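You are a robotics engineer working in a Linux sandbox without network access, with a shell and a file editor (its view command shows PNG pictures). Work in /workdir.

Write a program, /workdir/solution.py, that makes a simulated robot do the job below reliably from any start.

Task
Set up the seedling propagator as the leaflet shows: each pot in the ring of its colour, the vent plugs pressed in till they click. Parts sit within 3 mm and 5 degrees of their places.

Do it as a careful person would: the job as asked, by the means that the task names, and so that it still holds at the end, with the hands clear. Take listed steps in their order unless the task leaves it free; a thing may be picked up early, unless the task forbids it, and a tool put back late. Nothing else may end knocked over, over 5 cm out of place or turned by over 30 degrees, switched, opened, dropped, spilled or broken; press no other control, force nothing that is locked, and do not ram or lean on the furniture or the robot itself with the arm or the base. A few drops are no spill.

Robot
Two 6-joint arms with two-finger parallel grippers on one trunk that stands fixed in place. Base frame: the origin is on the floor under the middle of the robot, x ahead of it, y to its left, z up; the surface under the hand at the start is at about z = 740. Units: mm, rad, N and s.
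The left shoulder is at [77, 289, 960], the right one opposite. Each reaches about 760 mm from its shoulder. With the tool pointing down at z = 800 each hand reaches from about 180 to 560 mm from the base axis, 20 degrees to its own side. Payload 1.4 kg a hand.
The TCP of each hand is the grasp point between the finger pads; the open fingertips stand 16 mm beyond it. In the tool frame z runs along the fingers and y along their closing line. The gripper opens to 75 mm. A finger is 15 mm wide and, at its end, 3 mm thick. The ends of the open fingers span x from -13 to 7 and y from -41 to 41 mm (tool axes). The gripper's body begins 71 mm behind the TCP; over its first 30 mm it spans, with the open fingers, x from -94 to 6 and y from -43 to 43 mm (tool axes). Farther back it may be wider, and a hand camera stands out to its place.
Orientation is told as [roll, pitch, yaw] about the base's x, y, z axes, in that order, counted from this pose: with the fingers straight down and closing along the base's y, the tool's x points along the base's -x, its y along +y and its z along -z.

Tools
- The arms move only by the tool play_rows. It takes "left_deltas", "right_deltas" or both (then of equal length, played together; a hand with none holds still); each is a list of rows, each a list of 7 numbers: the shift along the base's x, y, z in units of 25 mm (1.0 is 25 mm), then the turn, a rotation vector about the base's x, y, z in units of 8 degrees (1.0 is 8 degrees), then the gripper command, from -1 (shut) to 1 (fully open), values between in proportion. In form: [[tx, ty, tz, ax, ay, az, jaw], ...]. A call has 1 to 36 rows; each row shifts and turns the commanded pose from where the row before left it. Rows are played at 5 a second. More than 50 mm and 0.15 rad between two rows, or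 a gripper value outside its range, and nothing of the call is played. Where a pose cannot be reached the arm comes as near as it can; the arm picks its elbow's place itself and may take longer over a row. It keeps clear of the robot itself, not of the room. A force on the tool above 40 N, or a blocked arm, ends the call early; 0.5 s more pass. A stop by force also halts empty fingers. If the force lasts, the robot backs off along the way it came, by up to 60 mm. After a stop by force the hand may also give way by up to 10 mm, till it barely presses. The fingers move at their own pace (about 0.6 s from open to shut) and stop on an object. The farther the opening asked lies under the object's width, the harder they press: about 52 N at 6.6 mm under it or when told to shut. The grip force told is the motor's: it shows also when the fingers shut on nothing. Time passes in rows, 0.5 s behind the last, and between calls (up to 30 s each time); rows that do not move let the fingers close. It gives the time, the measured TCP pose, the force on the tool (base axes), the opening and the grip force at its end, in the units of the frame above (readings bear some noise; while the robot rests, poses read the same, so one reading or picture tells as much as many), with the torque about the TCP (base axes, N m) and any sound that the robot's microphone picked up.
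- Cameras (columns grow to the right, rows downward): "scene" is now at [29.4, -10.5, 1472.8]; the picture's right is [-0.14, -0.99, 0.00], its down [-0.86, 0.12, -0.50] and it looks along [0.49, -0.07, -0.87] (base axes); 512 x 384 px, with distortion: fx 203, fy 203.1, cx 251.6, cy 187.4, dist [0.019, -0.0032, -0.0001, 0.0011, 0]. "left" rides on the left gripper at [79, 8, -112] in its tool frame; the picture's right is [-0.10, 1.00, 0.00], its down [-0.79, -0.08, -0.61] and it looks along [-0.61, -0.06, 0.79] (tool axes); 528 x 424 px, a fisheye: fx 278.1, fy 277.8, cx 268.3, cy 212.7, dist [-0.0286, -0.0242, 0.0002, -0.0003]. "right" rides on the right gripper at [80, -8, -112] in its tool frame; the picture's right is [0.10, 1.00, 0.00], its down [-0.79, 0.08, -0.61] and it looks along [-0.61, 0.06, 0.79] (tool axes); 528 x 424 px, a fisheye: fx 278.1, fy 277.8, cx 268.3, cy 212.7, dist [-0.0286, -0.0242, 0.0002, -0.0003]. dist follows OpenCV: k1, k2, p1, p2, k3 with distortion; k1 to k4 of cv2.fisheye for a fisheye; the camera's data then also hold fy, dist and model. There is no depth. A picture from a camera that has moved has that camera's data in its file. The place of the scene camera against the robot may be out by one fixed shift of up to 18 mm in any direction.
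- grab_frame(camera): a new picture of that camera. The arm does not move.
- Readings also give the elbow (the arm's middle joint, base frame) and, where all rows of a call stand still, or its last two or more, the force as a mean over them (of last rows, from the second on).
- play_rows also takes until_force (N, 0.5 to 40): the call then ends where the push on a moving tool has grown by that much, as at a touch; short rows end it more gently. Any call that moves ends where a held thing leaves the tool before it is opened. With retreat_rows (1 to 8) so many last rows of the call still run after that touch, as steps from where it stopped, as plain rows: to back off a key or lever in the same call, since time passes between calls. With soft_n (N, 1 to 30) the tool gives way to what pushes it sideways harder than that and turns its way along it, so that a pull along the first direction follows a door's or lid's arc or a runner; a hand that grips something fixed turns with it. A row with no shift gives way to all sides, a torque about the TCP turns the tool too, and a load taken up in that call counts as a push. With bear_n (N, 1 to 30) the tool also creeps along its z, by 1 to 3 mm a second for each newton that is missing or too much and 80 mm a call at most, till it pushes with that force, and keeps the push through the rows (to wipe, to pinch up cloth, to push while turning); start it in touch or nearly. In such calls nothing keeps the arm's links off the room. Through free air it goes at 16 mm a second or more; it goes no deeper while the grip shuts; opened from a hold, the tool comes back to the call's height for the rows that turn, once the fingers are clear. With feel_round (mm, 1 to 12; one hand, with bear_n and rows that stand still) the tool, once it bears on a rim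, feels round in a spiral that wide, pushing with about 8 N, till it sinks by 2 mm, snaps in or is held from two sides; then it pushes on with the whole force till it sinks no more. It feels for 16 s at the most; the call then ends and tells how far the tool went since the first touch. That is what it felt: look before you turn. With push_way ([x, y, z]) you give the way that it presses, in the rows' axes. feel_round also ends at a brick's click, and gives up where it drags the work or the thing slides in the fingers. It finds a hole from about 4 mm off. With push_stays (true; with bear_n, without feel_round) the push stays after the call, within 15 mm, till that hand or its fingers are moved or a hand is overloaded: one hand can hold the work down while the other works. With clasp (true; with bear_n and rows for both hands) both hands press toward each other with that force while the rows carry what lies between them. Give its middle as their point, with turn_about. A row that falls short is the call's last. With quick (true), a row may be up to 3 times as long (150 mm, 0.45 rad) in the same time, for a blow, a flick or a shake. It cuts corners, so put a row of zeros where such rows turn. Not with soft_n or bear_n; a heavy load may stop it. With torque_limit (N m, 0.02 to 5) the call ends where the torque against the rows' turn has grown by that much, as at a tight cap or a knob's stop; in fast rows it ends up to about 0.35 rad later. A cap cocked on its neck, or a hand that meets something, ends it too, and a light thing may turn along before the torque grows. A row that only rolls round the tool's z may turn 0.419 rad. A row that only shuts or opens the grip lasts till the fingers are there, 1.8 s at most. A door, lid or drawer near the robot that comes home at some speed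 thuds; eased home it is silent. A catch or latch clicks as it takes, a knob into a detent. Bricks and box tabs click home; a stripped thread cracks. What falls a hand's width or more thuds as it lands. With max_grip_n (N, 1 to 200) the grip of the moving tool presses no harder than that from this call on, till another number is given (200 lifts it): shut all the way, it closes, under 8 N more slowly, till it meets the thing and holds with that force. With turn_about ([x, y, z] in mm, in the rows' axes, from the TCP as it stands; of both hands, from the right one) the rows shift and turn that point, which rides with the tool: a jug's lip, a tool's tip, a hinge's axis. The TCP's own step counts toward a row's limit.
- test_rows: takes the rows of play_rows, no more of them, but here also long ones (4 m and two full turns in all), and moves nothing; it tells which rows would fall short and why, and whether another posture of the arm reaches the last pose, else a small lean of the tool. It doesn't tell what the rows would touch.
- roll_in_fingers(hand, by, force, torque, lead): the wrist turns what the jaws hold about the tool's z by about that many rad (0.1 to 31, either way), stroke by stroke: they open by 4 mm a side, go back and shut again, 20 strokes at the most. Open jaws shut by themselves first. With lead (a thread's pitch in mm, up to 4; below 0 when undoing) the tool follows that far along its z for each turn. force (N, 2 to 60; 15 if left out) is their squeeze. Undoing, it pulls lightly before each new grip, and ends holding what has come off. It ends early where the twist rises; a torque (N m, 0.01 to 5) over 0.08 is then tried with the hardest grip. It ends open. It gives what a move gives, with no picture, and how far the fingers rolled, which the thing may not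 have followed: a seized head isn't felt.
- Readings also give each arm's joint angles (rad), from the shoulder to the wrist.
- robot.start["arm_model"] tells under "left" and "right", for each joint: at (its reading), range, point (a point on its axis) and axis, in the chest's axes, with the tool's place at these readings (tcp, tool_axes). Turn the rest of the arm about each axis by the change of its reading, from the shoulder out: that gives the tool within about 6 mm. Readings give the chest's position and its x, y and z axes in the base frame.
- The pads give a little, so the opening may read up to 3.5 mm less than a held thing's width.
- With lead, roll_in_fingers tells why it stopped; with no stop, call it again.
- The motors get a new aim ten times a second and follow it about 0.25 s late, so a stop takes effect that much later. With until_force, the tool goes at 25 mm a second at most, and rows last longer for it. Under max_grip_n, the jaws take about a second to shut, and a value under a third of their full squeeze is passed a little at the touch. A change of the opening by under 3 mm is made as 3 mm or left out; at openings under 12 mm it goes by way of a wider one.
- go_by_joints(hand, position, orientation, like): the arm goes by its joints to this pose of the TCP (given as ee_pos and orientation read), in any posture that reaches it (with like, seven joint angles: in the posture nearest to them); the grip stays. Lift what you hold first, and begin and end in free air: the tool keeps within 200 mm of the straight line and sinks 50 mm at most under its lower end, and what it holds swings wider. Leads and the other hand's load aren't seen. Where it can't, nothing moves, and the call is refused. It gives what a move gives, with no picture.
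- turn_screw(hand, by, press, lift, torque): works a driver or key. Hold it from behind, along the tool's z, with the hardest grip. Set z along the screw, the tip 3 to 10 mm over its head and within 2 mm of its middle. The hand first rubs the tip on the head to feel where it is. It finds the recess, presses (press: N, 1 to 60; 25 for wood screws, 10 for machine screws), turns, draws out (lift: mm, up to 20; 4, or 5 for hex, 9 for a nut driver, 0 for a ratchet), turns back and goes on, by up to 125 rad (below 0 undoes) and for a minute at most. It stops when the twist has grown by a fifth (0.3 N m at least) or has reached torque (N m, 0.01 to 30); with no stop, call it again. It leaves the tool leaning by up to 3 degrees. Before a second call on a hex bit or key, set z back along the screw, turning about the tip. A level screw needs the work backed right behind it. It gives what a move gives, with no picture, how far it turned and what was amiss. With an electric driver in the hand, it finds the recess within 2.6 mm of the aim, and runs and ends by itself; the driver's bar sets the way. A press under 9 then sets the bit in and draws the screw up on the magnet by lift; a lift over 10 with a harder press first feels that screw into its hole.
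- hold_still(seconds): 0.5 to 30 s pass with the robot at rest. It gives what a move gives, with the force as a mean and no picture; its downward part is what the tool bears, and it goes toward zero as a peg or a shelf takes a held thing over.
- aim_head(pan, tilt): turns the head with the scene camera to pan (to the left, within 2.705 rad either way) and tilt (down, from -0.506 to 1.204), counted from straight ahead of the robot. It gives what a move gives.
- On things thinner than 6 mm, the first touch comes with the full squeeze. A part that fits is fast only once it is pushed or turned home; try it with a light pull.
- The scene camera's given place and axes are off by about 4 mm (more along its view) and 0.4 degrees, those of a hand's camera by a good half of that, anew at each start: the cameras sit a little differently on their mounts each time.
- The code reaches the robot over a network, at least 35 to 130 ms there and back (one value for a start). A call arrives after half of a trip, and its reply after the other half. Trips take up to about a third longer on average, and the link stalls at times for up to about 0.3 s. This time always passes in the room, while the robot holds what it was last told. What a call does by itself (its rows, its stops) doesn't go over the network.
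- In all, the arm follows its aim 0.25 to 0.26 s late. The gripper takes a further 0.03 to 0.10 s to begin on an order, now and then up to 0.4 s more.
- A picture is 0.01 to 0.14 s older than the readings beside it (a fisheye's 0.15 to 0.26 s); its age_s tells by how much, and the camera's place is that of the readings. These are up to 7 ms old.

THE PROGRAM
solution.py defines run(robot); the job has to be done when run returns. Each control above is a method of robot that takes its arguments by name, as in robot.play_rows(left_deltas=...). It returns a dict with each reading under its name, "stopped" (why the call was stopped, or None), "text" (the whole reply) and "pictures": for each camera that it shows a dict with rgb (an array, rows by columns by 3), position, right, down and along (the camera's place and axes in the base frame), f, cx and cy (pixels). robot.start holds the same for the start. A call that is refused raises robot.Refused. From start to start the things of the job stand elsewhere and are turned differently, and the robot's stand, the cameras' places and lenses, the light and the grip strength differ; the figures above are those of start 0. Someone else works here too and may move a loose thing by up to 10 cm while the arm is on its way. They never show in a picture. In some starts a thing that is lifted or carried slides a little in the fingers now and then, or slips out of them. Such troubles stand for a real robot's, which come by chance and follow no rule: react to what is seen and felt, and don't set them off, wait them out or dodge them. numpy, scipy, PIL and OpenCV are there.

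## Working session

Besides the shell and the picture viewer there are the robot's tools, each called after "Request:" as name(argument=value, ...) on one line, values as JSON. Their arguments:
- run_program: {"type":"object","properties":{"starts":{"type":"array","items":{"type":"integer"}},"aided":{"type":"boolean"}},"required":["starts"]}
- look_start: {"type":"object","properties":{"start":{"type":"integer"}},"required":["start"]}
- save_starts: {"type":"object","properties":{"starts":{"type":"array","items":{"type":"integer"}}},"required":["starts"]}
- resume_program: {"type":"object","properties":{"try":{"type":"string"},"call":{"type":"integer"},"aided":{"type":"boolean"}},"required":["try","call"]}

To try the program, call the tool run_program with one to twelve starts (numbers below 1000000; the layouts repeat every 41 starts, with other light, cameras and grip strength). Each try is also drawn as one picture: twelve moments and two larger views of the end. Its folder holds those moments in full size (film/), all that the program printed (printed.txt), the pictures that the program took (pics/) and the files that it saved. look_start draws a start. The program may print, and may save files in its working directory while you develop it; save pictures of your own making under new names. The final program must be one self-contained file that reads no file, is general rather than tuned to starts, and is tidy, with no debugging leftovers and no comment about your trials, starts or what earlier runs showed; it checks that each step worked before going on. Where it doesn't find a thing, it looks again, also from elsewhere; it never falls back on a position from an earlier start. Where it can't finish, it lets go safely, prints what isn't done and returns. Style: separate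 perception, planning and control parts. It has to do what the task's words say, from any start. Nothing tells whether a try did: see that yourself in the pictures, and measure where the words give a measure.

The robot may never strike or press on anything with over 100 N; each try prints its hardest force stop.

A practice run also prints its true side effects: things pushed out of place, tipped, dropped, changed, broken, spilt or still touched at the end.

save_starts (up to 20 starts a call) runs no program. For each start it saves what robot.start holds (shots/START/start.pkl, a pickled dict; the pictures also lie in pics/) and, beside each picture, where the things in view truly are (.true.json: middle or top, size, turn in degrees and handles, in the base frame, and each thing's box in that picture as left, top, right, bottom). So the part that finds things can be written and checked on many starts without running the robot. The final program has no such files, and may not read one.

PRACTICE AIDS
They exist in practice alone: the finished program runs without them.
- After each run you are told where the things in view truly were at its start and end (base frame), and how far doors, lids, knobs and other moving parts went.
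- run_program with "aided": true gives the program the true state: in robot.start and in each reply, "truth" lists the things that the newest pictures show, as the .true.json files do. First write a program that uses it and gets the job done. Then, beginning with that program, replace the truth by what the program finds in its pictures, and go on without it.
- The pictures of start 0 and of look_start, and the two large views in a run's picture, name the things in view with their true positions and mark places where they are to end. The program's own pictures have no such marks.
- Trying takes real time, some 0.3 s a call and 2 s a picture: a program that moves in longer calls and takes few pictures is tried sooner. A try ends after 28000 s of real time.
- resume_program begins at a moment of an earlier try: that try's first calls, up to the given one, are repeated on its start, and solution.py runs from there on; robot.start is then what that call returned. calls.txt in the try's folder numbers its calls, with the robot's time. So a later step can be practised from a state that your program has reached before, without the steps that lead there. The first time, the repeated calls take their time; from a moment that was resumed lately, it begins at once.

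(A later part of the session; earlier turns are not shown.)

```bash
cd /workdir && cut -c1-190 runs/016_start17/dbg.txt | grep -v "lower" | head -120
```

```text
  43.0 survey tray[603.   7.] rack[ 490. -471.] dome[448. 164.] yellow pot[ 396. -296.] blue pot[ 347. -443.] orange pot[ 326. -289.] float[434. -79.] plug[349.  72.] plug[296. 152.] white p
  43.0 MOVE rack right w 7 tilt 35 cost 2.71 from [ 490. -471.  740.] to [603.   7. 744.] cpu 44
  76.6   #11 m13 rack 434/0.81 e[ 0.2 -3.1  0. ]y0.1t0.0/0 tray 60/0.97 e[ 2.3 -0.5 -0. ]y0.4t0.0/0
  79.0   #12 m1 rack 438/0.81 e[ 0.1 -3.2  0. ]y0.1t0.0/0 tray 51/0.95 e[ 2.3 -0.4 -0. ]y0.4t0.0/0
  82.1   #13 m2 rack 410/0.85 e[ 0.  -3.3  0. ]y0.1t0.0/0 tray 49/0.95 e[ 2.3 -0.3 -0. ]y0.3t0.0/0
  84.7 grasp miss [ 0.5 -0.1  0.7][-0.4 -0.5  0.1]
  85.9 closed 7.2 7
  85.9   #14 m3 rack 428/0.83 e[ 0.  -3.8 -0.2]y0.1t0.2/0 tray 49/0.97 e[ 2.4 -0.2 -0. ]y0.3t0.0/0
  87.6   #15 m1 rack 429/0.73 e[ 0.3 -3.7 -0.2]y0.2t0.4/0 tray 50/0.97 e[ 2.4  0.  -0. ]y0.3t0.0/0
  87.6 in-hand refit False
  95.5   #16 m1 rack 429/0.58 e[ 1.9 -1.2 -0.3]y0.1t1.1/1 tray 257/0.87 e[ 3.2 -1.3 -0. ]y0.3t0.0/0
  95.5 in-hand refit False
 100.2   #17 m1 rack 430/0.64 e[ 1.1 -2.6  0.6]y0.1t0.6/0 tray 281/0.90 e[ 2.6 -1.6 -0. ]y0.5t0.0/0
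 100.2 in-hand refit False
 104.8   #18 m3 rack 430/0.69 e[ 1.1 -0.6 -0. ]y0.0t0.5/0 tray 118/0.92 e[ 2.5 -0.8 -0. ]y0.5t0.0/0
 104.8 align [ 0.6 -1.1 -2. ][ 0.2 -0.5  0.5]
 106.2 entered [0.6 0.6 4.7][ 0.1 -0.5  0.2] [ 1.2  0.8 -1.1]
 117.8   #19 m11 rack 430/0.85 e[ 0.6 -0.8 -0.3]y-0.2t0.5/1 tray 208/0.76 e[ 2.8 -0.5 -0. ]y0.5t0.0/0
 117.8 align [ 0.  -1.9 -1.2][-0.4  0.3 -0.3]
 121.5   #20 m3 rack 430/0.86 e[ 1.5 -0.5 -0.4]y-0.3t0.5/1 tray 202/0.85 e[ 2.9 -0.4 -0. ]y0.5t0.0/0
 121.5 align [ 0.3 -1.  -0.1][-0.3  0.4 -0.2]
 128.7   #21 m6 rack 430/0.89 e[ 1.5 -0.5  0.2]y0.6t0.2/0 tray 204/0.85 e[ 3.  -0.2 -0. ]y0.4t0.0/0
 128.7 align [-0.6  0.2  0.3][-0.2  0.2 -0.1]
 130.1 entered [-1.7 -1.5  0.9][-0.3  0.9 -0.1] [1.5 1.7 0.8]
 132.5   #22 m3 rack 338/0.89 e[-0.3 -0.2 -0.2]y0.5t1.2/1 tray 232/0.86 e[ 1.5 -0.  -0. ]y0.4t0.0/0
 132.5 down [-1.7  0.1 -2.8][-0.1  1.2 -0. ] fault 4.57 [-1.7 -1.3  0.8]
 137.5   #23 m4 rack 429/0.89 e[ 0.  -0.5 -0.4]y0.6t0.1/0 tray 207/0.84 e[ 1.8  0.1 -0. ]y0.4t0.0/0
 137.5 align [ 0.7 -0.5 -0.1][-0.1  0.1 -0.2]
 143.6   #24 m5 rack 416/0.90 e[ 0.2 -0.5 -0.1]y0.4t0.3/0 tray 206/0.85 e[ 1.9  0.  -0. ]y0.4t0.0/0
 143.6 align [ 0.7 -0.6  0.6][-0.3  0.1 -0.1]
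 144.9   #25 m1 rack 429/0.90 e[ 0.5 -0.4  0.1]y0.5t0.3/0 tray 205/0.88 e[ 2.  0. -0.]y0.4t0.0/0
 144.9 align [ 0.4 -0.7  0.4][-0.2  0.2 -0.2]
 146.4   #26 m1 rack 421/0.90 e[0.5 0.2 0.1]y0.3t0.4/0 tray 205/0.85 e[ 2.   0.1 -0. ]y0.3t0.0/0
 146.4 align [ 0.5 -0.2  0.4][-0.4  0.1 -0. ]
 147.9 entered [-0.2 -2.4 -0.1][-0.5  0.7 -0.3] [1.5 0.3 0.5]
 150.3   #27 m3 rack 324/0.90 e[-1.7 -0.5 -0.1]y0.0t1.7/2 tray 235/0.61 e[-1.2  0.3 -0. ]y0.4t0.0/0
 150.3 down [-3.1 -0.4 -1.9][-0.4  1.7  0.4] fault 5.63 [1.3 1.1 1.5]
 152.8   #28 m2 rack 428/0.86 e[-1.5 -0.3 -0. ]y0.6t0.4/1 tray 209/0.83 e[-0.4  0.2 -0. ]y0.2t0.0/0
 152.8 align [ 1.5 -1.6 -0.5][-0.3  0.3 -0.4]
 156.6   #29 m3 rack 428/0.86 e[-1.6 -0.1 -0.5]y0.3t0.1/0 tray 211/0.80 e[-0.1  0.2 -0. ]y0.2t0.0/0
 156.6 align [-0.  -0.7 -1. ][-0.1  0.  -0.2]
 158.0 entered [-0.7 -1.4 -1.6][-0.3  0.3 -0.1] [ 0.3  0.3 -0.7]
 161.5   #30 m4 rack 348/0.91 e[-2.  -0.7  0.4]y0.2t0.7/1 tray 223/0.83 e[-0.5  0.4 -0. ]y0.1t0.0/0
 161.5 down [-1.6 -1.1 -3.4][-0.4  0.6 -0.1] fault 5.01 [-0.7 -1.   1. ]
 168.9   #31 m6 rack 427/0.86 e[-2.  -0.6  0.1]y1.0t0.0/0 tray 212/0.85 e[-0.2  0.4 -0. ]y0.1t0.0/0
 168.9 align [-0.7  1.1 -0.6][-0.  -0.   0.1]
 175.0   #32 m5 rack 427/0.89 e[-1.6  0.1 -0.3]y1.1t0.2/1 tray 208/0.84 e[-0.  -0.3 -0. ]y1.1t0.0/0
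 175.0 align [ 0.1  1.7 -0.2][ 0.2 -0.1 -0.1]
 179.8   #33 m4 rack 427/0.87 e[-1.7 -0.4  0.5]y1.1t0.2/0 tray 210/0.86 e[ 0.1 -0.2 -0. ]y1.0t0.0/0
 179.8 align [-0.8  0.2 -1. ][-0.1  0.2 -0. ]
 182.4   #34 m2 rack 427/0.90 e[-2.  -0.1 -0.3]y1.2t0.0/0 tray 208/0.85 e[ 0.1  0.9 -0. ]y1.0t0.0/0
 182.4 align [ 0.6 -0.  -0.2][-0.   0.  -0.2]
 183.9 entered [-1.  -1.   0.2][-0.2  0.5  0.1] [ 1.8  0.8 -0.7]
 186.2   #35 m3 rack 295/0.89 e[-2.  -0.2  0.5]y1.0t0.6/0 tray 267/0.82 e[ 0.2  0.8 -0. ]y1.0t0.0/0
 186.2 down [ 1.  -1.  -0.5][-0.2  0.6 -0. ] fault 2.16 [-2.2 -1.  -0.7]
 190.2   #36 m3 rack 364/0.96 e[-2.  -0.2  0.3]y1.1t0.3/0 tray 328/0.82 e[ 0.1 -0.1 -0. ]y1.0t0.0/0
 190.2 released [ 1.1 -1.  -0.3][-0.3 -0.  -0.1] fault 1.82
 190.2 DONE rack
 190.2 MOVE tube left w 22 tilt 35 cost 3.6 from [475. -95. 740.] to [607.  10. 744.] cpu 52
 206.1   #37 m3 tube 50/1.00 e[-0.5 -0.5 -0. ]t0.0/0 rack 264/0.91 e[-0.8  0.3  0. ]y0.8t0.0/0
 208.4   #38 m1 tube 38/1.00 e[-0.8 -0.5 -0. ]t0.0/0 rack 218/0.74 e[-0.7  0.3  0. ]y0.7t0.0/0
 210.1   #39 m1 tube 41/0.99 e[-0.9 -0.4 -0. ]t0.0/0 rack 195/0.72 e[-0.7  0.3  0.1]y0.8t0.1/0
 211.8 grasp miss [0.5 0.1 0.9][ 0.  -0.1  0. ]
 213.5 closed 20.6 22
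 213.5   #40 m2 tube 29/1.00 e[-0.  -1.1 -0.2]t0.7/0 rack 195/0.76 e[-0.7  0.2  0.1]y0.8t0.1/0
 215.3   #41 m1 tube 36/1.00 e[ 0.1 -1.  -0.1]t1.0/0 rack 218/0.74 e[-0.7  0.2  0.1]y0.7t0.1/0
 220.6   #42 m1 tube 57/0.87 e[-0.1  1.4 -0.3]t0.2/1 rack 438/0.98 e[0.3 1.4 0.1]y0.7t0.1/0
 226.9   #43 m5 tube 50/0.80 e[0.1 1.6 0.7]t0.4/2 rack 444/0.98 e[0.1 1.2 0.1]y0.6t0.1/0
 226.9 align [-2.1 -1.4 -0.6][0.1 0.2 0. ]
 230.7   #44 m3 tube 51/0.82 e[-0.2  1.1  0. ]t0.2/1 rack 443/0.97 e[-0.1  0.6  0.1]y0.6t0.1/0
 230.7 align [-0.9 -2.6  1.1][-0.1 -0.3 -0. ]
 237.9   #45 m6 tube 49/0.82 e[-0.8  0.5 -0.9]t0.2/2 rack 440/0.98 e[0.4 0.5 0.1]y0.6t0.1/0
 237.9 align [-0.7 -0.1  1. ][-0.3 -0.2 -0. ]
 240.5   #46 m2 tube 49/0.84 e[0.  0.5 0.8]t0.2/2 rack 439/0.98 e[0.2 0.6 0.1]y0.6t0.1/0
 240.5 align [ 0.3  0.  -0.8][-0.2 -0.3 -0. ]
 242.0 entered [ 1.6 -0.6  5.1][-0.2 -0.3 -0. ] [0.  0.2 0.6]
 248.9   #47 m7 tube 21/0.66 e[-1.8  0.6 -1.2]t0.1/2 rack 406/0.95 e[-0.9  0.5  0.1]y0.6t0.1/0
 248.9 in-hand refit False
 248.9 down [ 0.9 -0.   1.3][ 0.1 -0.1  0. ] fault 1.57 [-1.5  1.  -0.4]
 253.6   #48 m3 tube 34/0.77 e[-3.1  0.5 -1.3]t0.5/0 rack 441/0.98 e[-0.9  0.5  0.1]y0.6t0.1/0
 253.6 released [ 1.1 -0.1  1.4][-0.4  0.1 -0. ] fault 1.88
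 253.6 DONE tube
 253.6 MOVE float left w 12 tilt 35 cost 2.76 from [433. -79. 740.] to [607.  11. 748.] cpu 56
 259.3   #49 m2 float 63/1.00 e[-0.5 -0.7 -0. ]t0.0/0 tube 19/0.75 e[-2.6  1.   0. ]t0.1/0
 261.4   #50 m1 float 76/0.89 e[-0.6 -0.7 -0. ]t0.0/0 tube 20/0.67 e[-3.   0.6  0. ]t0.1/0
 263.6   #51 m1 float 87/0.89 e[-0.6 -0.9 -0. ]t0.0/0 tube 21/0.73 e[-2.9  0.3  0. ]t0.1/0
 265.1 grasp miss [ 0.4  0.5 -0.7][-0.2 -0.4  0.2]
 267.1 closed 10.8 12
 267.1   #52 m2 float 67/0.91 e[-0.3 -0.4  0.1]t0.4/0 tube 21/0.71 e[-2.8  0.3  0. ]t0.1/0
 268.9   #53 m1 float 69/0.88 e[-0.3 -0.3  0.7]t0.1/0 tube 20/0.67 e[-3.   0.3  0. ]t0.1/0
 273.4   #54 m1 float 69/0.87 e[-0.6 -0.9 -1.1]t0.3/0 tube 33/0.82 e[-1.1 -0.9 -0. ]t0.1/0
 282.1   #55 m7 float 69/0.86 e[ 0.5 -1.3  0.3]t1.0/1 tube 38/0.89 e[ 0.6 -1.9 -0. ]t0.1/0
 282.1 align [-5.5  1.5 -9.3][0.2 0.9 0. ]
 289.8   #56 m6 float 69/0.89 e[ 0.1 -0.9 -0.7]t0.2/0 tube 22/0.83 e[-0.5 -0.9 -0.1]t0.1/0
 289.8 align [-1.7  0.1 -0.4][-0.   0.1 -0. ]
 297.2   #57 m6 float 69/0.88 e[ 0.5 -1.6 -0.4]t0.8/1 tube 29/0.81 e[ 0.4 -1.8 -0.1]t0.1/0
 297.2 align [-2.5  1.  -6.6][0.3 0.7 0. ]
 304.6   #58 m6 float 69/0.89 e[ 0.1 -1.6 -0.4]t1.3/1 tube 38/0.90 e[ 0.5 -1.8 -0.1]t0.1/0
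 304.6 align [ -4.2   2.2 -10.7][0.7 1.  0. ]
 313.3 entered [0.2 0.4 0.7][-0.   0.1 -0. ] [-0.1 -0.3  0. ]
 328.6   #59 m20 float 21/0.56 e[-0.5 -1.1 -3. ]t0.2/1 tube 30/0.80 e[-0.8 -0.8 -0.1]t0.1/0
 328.6 in-hand refit True
 328.6 down [ 8.7 -6.2  1.6][-11.9 -17.7  -0. ] fault 11.87 [-2.3  1.2  0.5]
 339.5   #60 m6 float 42/0.54 e[-1.7  2.9 -4.8]t1.9/22 tube 16/0.67 e[ -3.7   4.2 -10. ]t0.1/19
 339.5 align [  5.2  -4.1 -13.8][1.1 1.4 0. ]
 347.1   #61 m6 float 35/0.72 e[ 0.   2.1 -5. ]t2.5/20 tube 31/0.37 e[-10.5   8.2  -2. ]t0.1/17 BAD rack:0.35
 347.1 align [-2.2 -0.6 -8.7][-1.2 -2.3 -0. ]
 353.0 STOPPED stopped in row 5 (left hand): the arm was blocked (hand on something outside); the commanded pose is now the measured one [-1.  -0.8  6.7] 10.8
 353.0 TEXT ['stops so far: 1', 'stopped in row 5 (left hand): the arm was blocked (hand on something outside); the commanded pose is now the measured one']
 353.0 MISHAP the left arm was stopped (stopped in row 5 (left hand): the arm was blocked (hand on something outside); the commanded pose is now the measured one)
 354.3 TEXT ['stops so far: 1']
 359.5 TEXT ['stops so far: 1']
 359.5   #62 m6 float 76/0.55 e[-2.2  0.4 -3.9]t5.9/29 tube 8/0.00 e[54.5 26.2 -2. ]t0.1/22 BAD tray:0.36 rack:0.29
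 359.5 in-hand refit True
 362.9 TEXT ['stops so far: 1']
 364.6 TEXT ['stops so far: 1']
 366.4 TEXT ['stops so far: 1']
 368.4 TEXT ['stops so far: 1']
 369.7 TEXT ['stops so far: 1']
 370.9 TEXT ['stops so far: 1']
```

```bash
cd /workdir && for n in 3 11; do echo == $n; grep -E "MOVE|SEARCH|MISHAP|DONE|STOPPED|TEXT|refit|reloc|down|released|pressed|END|survey" runs/016_start$n/dbg.txt | cut -c1-170; done
```

```text
== 3
  44.0 survey tray[371.  19.] rack[ 490. -211.] dome[483. 267.] yellow pot[ 510. -324.] blue pot[ 351. -325.] orange pot[218. -25.] float[225. 144.] plug[315. 273.] plug[
  44.0 MOVE rack right w 7 tilt 15 cost 0.2 from [ 490. -211.  740.] to [371.  19. 744.] cpu 46
 125.3 down [-2.7 -1.7 -2.8][-0.   0.6 -0.1] fault 4.75 [-1.9 -1.7  2.8]
 145.3 down [-2.5 -0.8 -2.7][-0.2  0.8 -0.1] fault 4.39 [0.8 1.2 2.1]
 158.0 down [-2.6 -1.3 -3.6][-0.4  0.2 -0. ] fault 5.34 [-1.9 -0.7  1.7]
 186.2 down [1.  0.  0.1][-0.   0.1 -0.1] fault 1.15 [ 0.6  1.2 -0.7]
 190.3 released [ 0.5 -0.   0.5][ 0.1  0.  -0.1] fault 1.03
 190.3 DONE rack
 190.3 MOVE tube left w 22 tilt 10 cost 0.22 from [304. 191. 740.] to [370.  20. 744.] cpu 53
 235.0 down [-0.1  0.2  0.6][ 0.1 -0.5  0. ] fault 0.76 [ 0.2 -0.3  3.2]
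 238.8 released [0.  0.5 0.2][ 0.2 -0.7  0. ] fault 0.61
 238.8 DONE tube
 238.8 MOVE float right w 12 tilt 10 cost 0.0 from [225. 144. 740.] to [369.  19. 748.] cpu 56
 310.7 in-hand refit True
 310.7 down [5.7 8.7 1. ][10.5 -7.7  0. ] fault 10.84 [0.6 0.7 3.2]
 337.5 down [2.2 3.5 0.8][ 0.3 -0.1  0. ] fault 4.26 [ 0.5 -0.5 -0.1]
 341.7 seat refit False
 341.7 released [1.9 3.7 0.5][ 0.3 -0.1  0. ] fault 4.23
 341.7 SEARCH float
 355.7 seat refit False
 368.3 MOVE float left w 12 tilt 10 cost 0.01 from [382.  32. 747.] to [385.  37. 748.] cpu 65
 417.6 down [-1.5  0.5  0.9][-0.   0.1 -0. ] fault 1.82 [ 1.  -0.2  2. ]
 421.5 released [-1.4  0.3  0.8][-0.1  0.3 -0. ] fault 1.62
 421.5 DONE float
 421.5 MOVE blue pot right w 42 tilt 15 cost 0.09 from [ 350. -323.  740.] to [403.  95. 743.] cpu 70
 475.2 in-hand refit False
 475.2 down [-1.  -0.5  0. ][-0.7  0.6 -0. ] fault 1.19 [1.1 1.9 2.1]
 479.3 released [-0.7 -0.7 -0.8][-1.2  0.3 -0. ] fault 1.55
 479.3 DONE blue pot
 479.3 MOVE white pot left w 42 tilt 10 cost 0.06 from [539. 108. 740.] to [364. -23. 744.] cpu 74
 511.0 in-hand refit False
 524.3 in-hand refit False
 524.3 down [0.5 0.4 0.1][ 0.1  0.3 -0. ] fault 0.85 [-0.5  0.6  3.1]
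 528.9 released [ 0.5  0.1 -0.8][ 0.   0.3 -0. ] fault 1.2
 528.9 DONE white pot
 528.9 MOVE yellow pot right w 42 tilt 10 cost 0.05 from [ 508. -324.  740.] to [418. -15. 744.] cpu 79
 584.5 down [-1.3  0.   0.8][ 0.1 -0.   0. ] fault 1.55 [ 0.4  0.2 -1. ]
 588.8 released [-0.   0.5 -0.5][-0.1  0.7 -0. ] fault 1.1
 588.8 DONE yellow pot
 588.8 MOVE orange pot left w 42 tilt -10 cost 1.88 from [218. -24. 740.] to [348.  87. 743.] cpu 83
 640.9 in-hand refit False
 640.9 down [-3.8 -0.1  0.3][-0.7  2.5 -0. ] fault 4.0 [ 0.3 -0.3  2.3]
 645.7 released [-3.5  0.4 -0.6][-0.9  2.2 -0. ] fault 3.81
 645.7 DONE orange pot
 645.7 SEARCH rack
 653.5 MOVE dome left w 47 tilt 10 cost 0.03 from [482. 266. 740.] to [384.  36. 766.] cpu 88
 699.2 down [-1.   0.4  0.3][-0.   0.4  0.1] fault 1.37 [ 0.6 -0.3  0.7]
 703.4 released [-0.9 -0.   0.6][0.  0.4 0.2] fault 1.63
 703.4 SEARCH blue pot
 709.5 seat refit False
 722.9 seat refit True
 722.9 DONE dome
 722.9 MOVE plug left w 28 tilt 10 cost 0.02 from [313. 271. 740.] to [376.  90. 838.] cpu 94
 767.1 down [ 0.1 -0.4 -0.5][ 0.2 -0.1  0. ] fault 0.72 [ 1.6 -2.2  2.1]
 771.2 TEXT ['heard: snap']
 771.2 pressed 9 [ 1.1 -1.3  7.1] True
 776.2 released [ 0.  -0.2  0.7][ 0.2  0.4 -0. ] fault 0.82
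 776.2 DONE plug
 776.2 MOVE plug left w 28 tilt 10 cost 0.04 from [267. 380. 740.] to [393. -20. 838.] cpu 99
 822.0 down [-1.   0.4 -0.6][ 0.2  0.2 -0. ] fault 1.25 [ 1.1  0.4 -0.2]
 827.2 TEXT ['heard: snap']
 827.2 pressed 12 [ 0.1  0.  11.2] True
 832.2 released [-0.5  0.3  0.6][ 0.4  0.3 -0. ] fault 0.91
 832.2 DONE plug
 832.2 SEARCH dome
 852.4 END cpu 105 pics 151
== 11
  44.2 survey tray[357. -49.] rack[ 521. -301.] dome[413. 204.] yellow pot[ 230. -155.] blue pot[ 237. -249.] orange pot[498.  -9.] float[273. 115.] plug[219.  75.] plug[
  44.2 MOVE rack right w 7 tilt 15 cost 0.12 from [ 521. -301.  740.] to [357. -49. 744.] cpu 43
 109.6 down [-1.6 -1.5 -4.1][-0.3  0.5 -0.2] fault 5.59 [0.7 1.4 4.1]
 117.2 down [-1.4 -2.5 -2. ][-1.   0.2 -0.1] fault 4.7 [-2.2 -2.1  2.5]
 135.9 down [-3.5 -0.8 -2.8][-0.2  0.5 -0.3] fault 5.01 [-2.1 -1.   2.1]
 144.9 down [ 0.2 -0.8  0.3][-0.1  0.2 -0.1] fault 1.01 [ 0.   1.2 -0.5]
 148.9 released [ 0.1 -0.8  0.7][-0.2  0.  -0. ] fault 1.28
 148.9 DONE rack
 148.9 MOVE tube left w 22 tilt 10 cost 1.13 from [230. 228. 740.] to [358. -48. 744.] cpu 48
 194.5 in-hand refit False
 194.5 down [  1.6  -0.1 -22. ][-1.6 -3.4  0. ] fault 22.8 [ 1.1 -1.   4.8]
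 201.5 in-hand refit True
 201.5 down [ -7.4   3.9 -22.7][ 6.2 11.9 -0. ] fault 26.49 [0.3 0.1 4.5]
 223.8 down [-1.7  0.   0. ][-0.3 -0.5  0. ] fault 2.01 [ 0.8 -1.1  3.2]
 227.8 released [-0.  -0.4  0.8][ 0.3  0.4 -0. ] fault 1.08
 227.8 DONE tube
 227.8 MOVE float right w 12 tilt 10 cost 0.0 from [273. 115. 740.] to [356. -47. 748.] cpu 53
 280.8 down [ 0.3  0.7 -0.2][ 0.1  0.2 -0. ] fault 0.78 [1.5 0.6 3. ]
 285.0 released [ 0.2  0.8 -0.2][ 0.   0.2 -0. ] fault 0.87
 285.0 SEARCH dome
 297.2 relocated dome [492.2 196.  740. ]
 297.2 DONE float
 297.2 MOVE white pot right w 42 tilt 10 cost 0.0 from [ 323. -307.  740.] to [391.   3. 744.] cpu 58
 338.9 in-hand refit False
 338.9 down [ 0.  -0.  -0.5][-0.2  0.4  0. ] fault 0.75 [1.9 1.3 2.7]
 343.5 released [ 0.1  0.1 -0.9][-0.2  0.5  0. ] fault 1.18
 343.5 DONE white pot
 343.5 MOVE blue pot right w 42 tilt 10 cost 0.47 from [ 237. -248.  740.] to [322. -99. 744.] cpu 63
 382.3 in-hand refit False
 382.3 down [ 1.5 -0.2 -0.7][-0.2  0.  -0. ] fault 1.68 [0.  0.7 2.8]
 387.0 seat refit False
 387.0 released [ 1.3 -0.5 -1.4][-0.3  0.  -0. ] fault 2.08
 387.0 SEARCH blue pot
 394.7 seat refit False
 403.8 DONE blue pot
 403.8 MOVE yellow pot right w 42 tilt -5 cost 0.85 from [ 230. -155.  740.] to [338.  12. 744.] cpu 68
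 444.9 in-hand refit False
 444.9 down [-1.5 -1.4 -0.5][-0.5 -0.  -0. ] fault 2.13 [1.  1.2 1.7]
 449.2 released [-1.8 -1.  -0.6][-0.4  0.2 -0. ] fault 2.19
 449.2 SEARCH white pot
 465.2 seat refit False
 474.5 seat refit False
 487.4 seat refit False
 487.4 DONE yellow pot
 487.4 MOVE orange pot right w 42 tilt 15 cost 0.17 from [498.  -9. 740.] to [ 375. -107.  744.] cpu 76
 505.7 in-hand refit False
 518.9 in-hand refit False
 518.9 down [1.2 1.6 1.8][ 0.6 -1.3 -0. ] fault 2.95 [-1.1 -0.4  1.6]
 523.4 released [0.7 2.4 1. ][ 1.2 -0.2  0. ] fault 2.91
 523.4 DONE orange pot
 523.4 SEARCH rack
 531.6 MOVE dome left w 13 tilt 10 cost 0.12 from [491. 195. 740.] to [357. -49. 766.] cpu 82
 590.9 down [0.8 0.  0.2][ 0.1 -0.1 -0. ] fault 0.87 [ 0.6 -1.4  0.8]
 595.6 released [ 0.5 -0.2  0.8][0.2 0.4 0.1] fault 1.81
 595.6 DONE dome
 595.6 MOVE plug right w 28 tilt -10 cost 1.94 from [220.  75. 740.] to [ 352. -104.  838.] cpu 88
 647.0 down [-0.  -0.6 -1.4][-0.4  0.3  0. ] fault 1.63 [0.7 0.2 3.5]
 651.0 TEXT ['heard: snap']
 651.0 pressed 9 [0.4 0.8 9.7] True
 656.0 released [-0.2 -0.4 -0.2][-0.3  0.5 -0. ] fault 0.58
 656.0 DONE plug
 656.0 MOVE plug left w 28 tilt 10 cost 1.22 from [229. 299. 740.] to [367.   3. 838.] cpu 92
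 696.7 down [ 0.7 -0.1 -0.8][ 0.2  0.2 -0. ] fault 1.17 [ 0.3 -0.3  3.3]
 700.7 TEXT ['heard: snap']
 700.7 pressed 9 [-0.1 -0.2  8. ] True
 706.0 released [ 0.2 -0.1  0.7][ 0.1  0.4 -0. ] fault 0.83
 706.0 DONE plug
 706.0 SEARCH dome
 717.8 END cpu 96 pics 132
```

```bash
cd /workdir && cat tmp/dettest.py; cat tmp/dev.py | head -60; cat tmp/show.py; free -m
```

```text
exec(open('/workdir/tmp/dev.py').read())
K=[make_tray(),make_rack(),make_dome(),*map(make_pot,('yellow','blue','orange')),make_float(),make_plug(),make_plug(),make_pot('white'),make_tube()]
_s=Scene.support
def sup(self,thing,pose,shots):
    kind=thing.kind
    q,pose=_s(self,thing,pose,shots); SUP.setdefault(kind.name,[]).append(f'{q:.2f}/{min(length(pose[:2,3]-T[:2,3]) for n,T in TR if n==kind.name):.0f}'); return q,pose
Scene.support=sup
for s in map(int,sys.argv[1:]):
    st,L=pickle.load(open(f'runs/010_start{s}/log.pkl','rb')); TR=truth(s); t0=time.time(); SUP={}
    things=[Thing(k) for k in K]
    sc=Scene(things); eyes={a:Eye(Arm(a),inverse(tool_of(st,a))@cam_of(st['pictures'][a]),sc.belief) for a in('left','right')}; shots=[]; m0={a:e.camera.pose for a,e in eyes.items()}
    for e in L:
        for side,p in e.get('pics',{}).items():
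            ey=eyes[side]; ey.posture.read(ey.posture.arm.inverse(tool_of(e['r'],side))); shots.append(Shot(ey,p,e['r'][side+'_opening'],None))
            sc.calibrate(shots[-1])
    sc.survey(shots)
    print('start',s,round(time.time()-t0),'s','doubted',[t.kind.name for t in sc.doubted])
    for t in things:
        if t not in sc.things: print('  MISSING',t.kind.name,SUP.get(t.kind.name)); continue
        T=min((T for n,T in TR if n==t.kind.name),key=lambda T:length(T[:2,3]-t.pose[:2,3]))
        print(f'  {t.kind.name:11}',(t.pose[:2,3]-T[:2,3]).round(1),'' if t.kind.is_round else round(((heading(t.pose)-heading(T))/DEG+90)%180-90,1),*SUP.get(t.kind.name,[]))
import os,glob,pickle,json,sys,time
for _f in sorted(glob.glob('/workdir/src/[a-z]_*.py')): exec(compile(open(_f).read(),_f,'exec'))
sys.path.insert(0,'/workdir/tmp'); from mont import mont
np.set_printoptions(precision=2,suppress=True,linewidth=170)
LAY=pickle.load(open('/workdir/tmp/layouts.pkl','rb'))
NAMES={'green water tray':'tray','grey pot rack':'rack','clear dome':'dome','black gauge tube':'tube','orange float':'float','red vent plug':'plug',**{c+' seedling pot':c+' pot' for c in RINGS}}
def truth(s): return [(NAMES[t['name']],make_pose([*t['centre'][:2],740],about_z(t['yaw']*DEG))) for t in LAY[s%41] if t['name'] in NAMES]
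def cam_of(p): return make_pose(p['position'],turn(turn_vector(np.array([p['right'],p['down'],p['along']],float).T)))
def tool_of(r,s): return make_pose(r[s+'_ee_pos'],Rotation.from_euler('xyz',r[s+'_orientation']).as_matrix()@FINGERS_DOWN)
def dots(rgb,uvs,scale=2,box=None):
    im=cv2.resize(rgb.astype(np.uint8)[...,::-1],None,fx=scale,fy=scale,interpolation=cv2.INTER_CUBIC)
    for uv,col in uvs:
        for u in uv:
            if np.all(np.abs(u)<2000): cv2.circle(im,tuple(np.round(((u+0.5)*scale-0.5)*16).astype(int)),10,col,-1,cv2.LINE_AA,4)
    if box is not None: im=im[max(0,int(box[1]*scale)):int(box[3]*scale),max(0,int(box[0]*scale)):int(box[2]*scale)]
    return im
# usage: show.py rundir scale cols n[:name[:half]] ...   overlays of fitted models on the n-th shot (name prefixed by ! = no dots)
exec(open('/workdir/tmp/dev.py').read())
KINDS={k.name:k for k in [make_tray(),make_rack(),make_dome(),*map(make_pot,RINGS),make_float(),make_plug(),make_tube()]}
def load(d):
    L=pickle.load(open(d+'/log.pkl','rb')); files=[f for f in sorted(glob.glob(d+'/pics/*.png'),key=lambda f:int(os.path.basename(f).split('_')[0])) if 'scene' not in f and not os.path.basename(f).startswith('000')]
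    S={e[2]:dict(side=e[1],joints=e[3],opening=e[4],pic=e[5],truth=e[6],t=e[7]) for e in L if e[0]=='shot'}
    for n,f in zip(sorted(S),files): S[n]['file']=f
    for e in L:
        if e[0]=='fit': S[e[2]].update(cam=e[3],tool=e[4],things=e[5])
    return S
def view_of(s):
    p=dict(s['pic']); p['rgb']=cv2.imread(s['file'])[...,::-1]; return View(p,s.get('cam',cam_of(p)))
if __name__=='__main__':
    d=sys.argv[1]; S=load(d if '/' in d else 'runs/'+d); sc=float(sys.argv[2]); ims=[]
    for a in sys.argv[4:]:
        a=a.split(':'); s=S[int(a[0])]; v=view_of(s); uv=[]; box=None; plain=len(a)>1 and a[1].startswith('!')
        for name,T,c,m,f,_ in s.get('things',[]):
            P=KINDS[name].edges(carry(inverse(T),s['cam'][:3,3]),0.02)[0]; px=v.pixels(carry(inverse(s['cam'])@T,P))
            if c and not plain: uv.append((px,(0,0,255) if m>0.42 else (255,0,255)))
            if len(a)>1 and name.startswith(a[1].strip('!')) and c:
                ctr=v.pixels(carry(inverse(s['cam'])@T,KINDS[name].hull.centre)); h=float(a[2]) if len(a)>2 else 150
                if box is None or c>cbest: box=(ctr[0]-h,ctr[1]-h*0.8,ctr[0]+h,ctr[1]+h*0.8); cbest=c
        k=sc*150/(float(a[2]) if len(a)>2 else 150) if box else sc
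        im=dots(v.rgb,uv,k,box); cv2.putText(im,a[0],(4,16),0,0.55,(0,255,255),2); ims.append(im)
    mont(ims,int(sys.argv[3]))
               total        used        free      shared  buff/cache   available
Mem:            3984         334        3636          13         233        3650
Swap:              0           0           0
```

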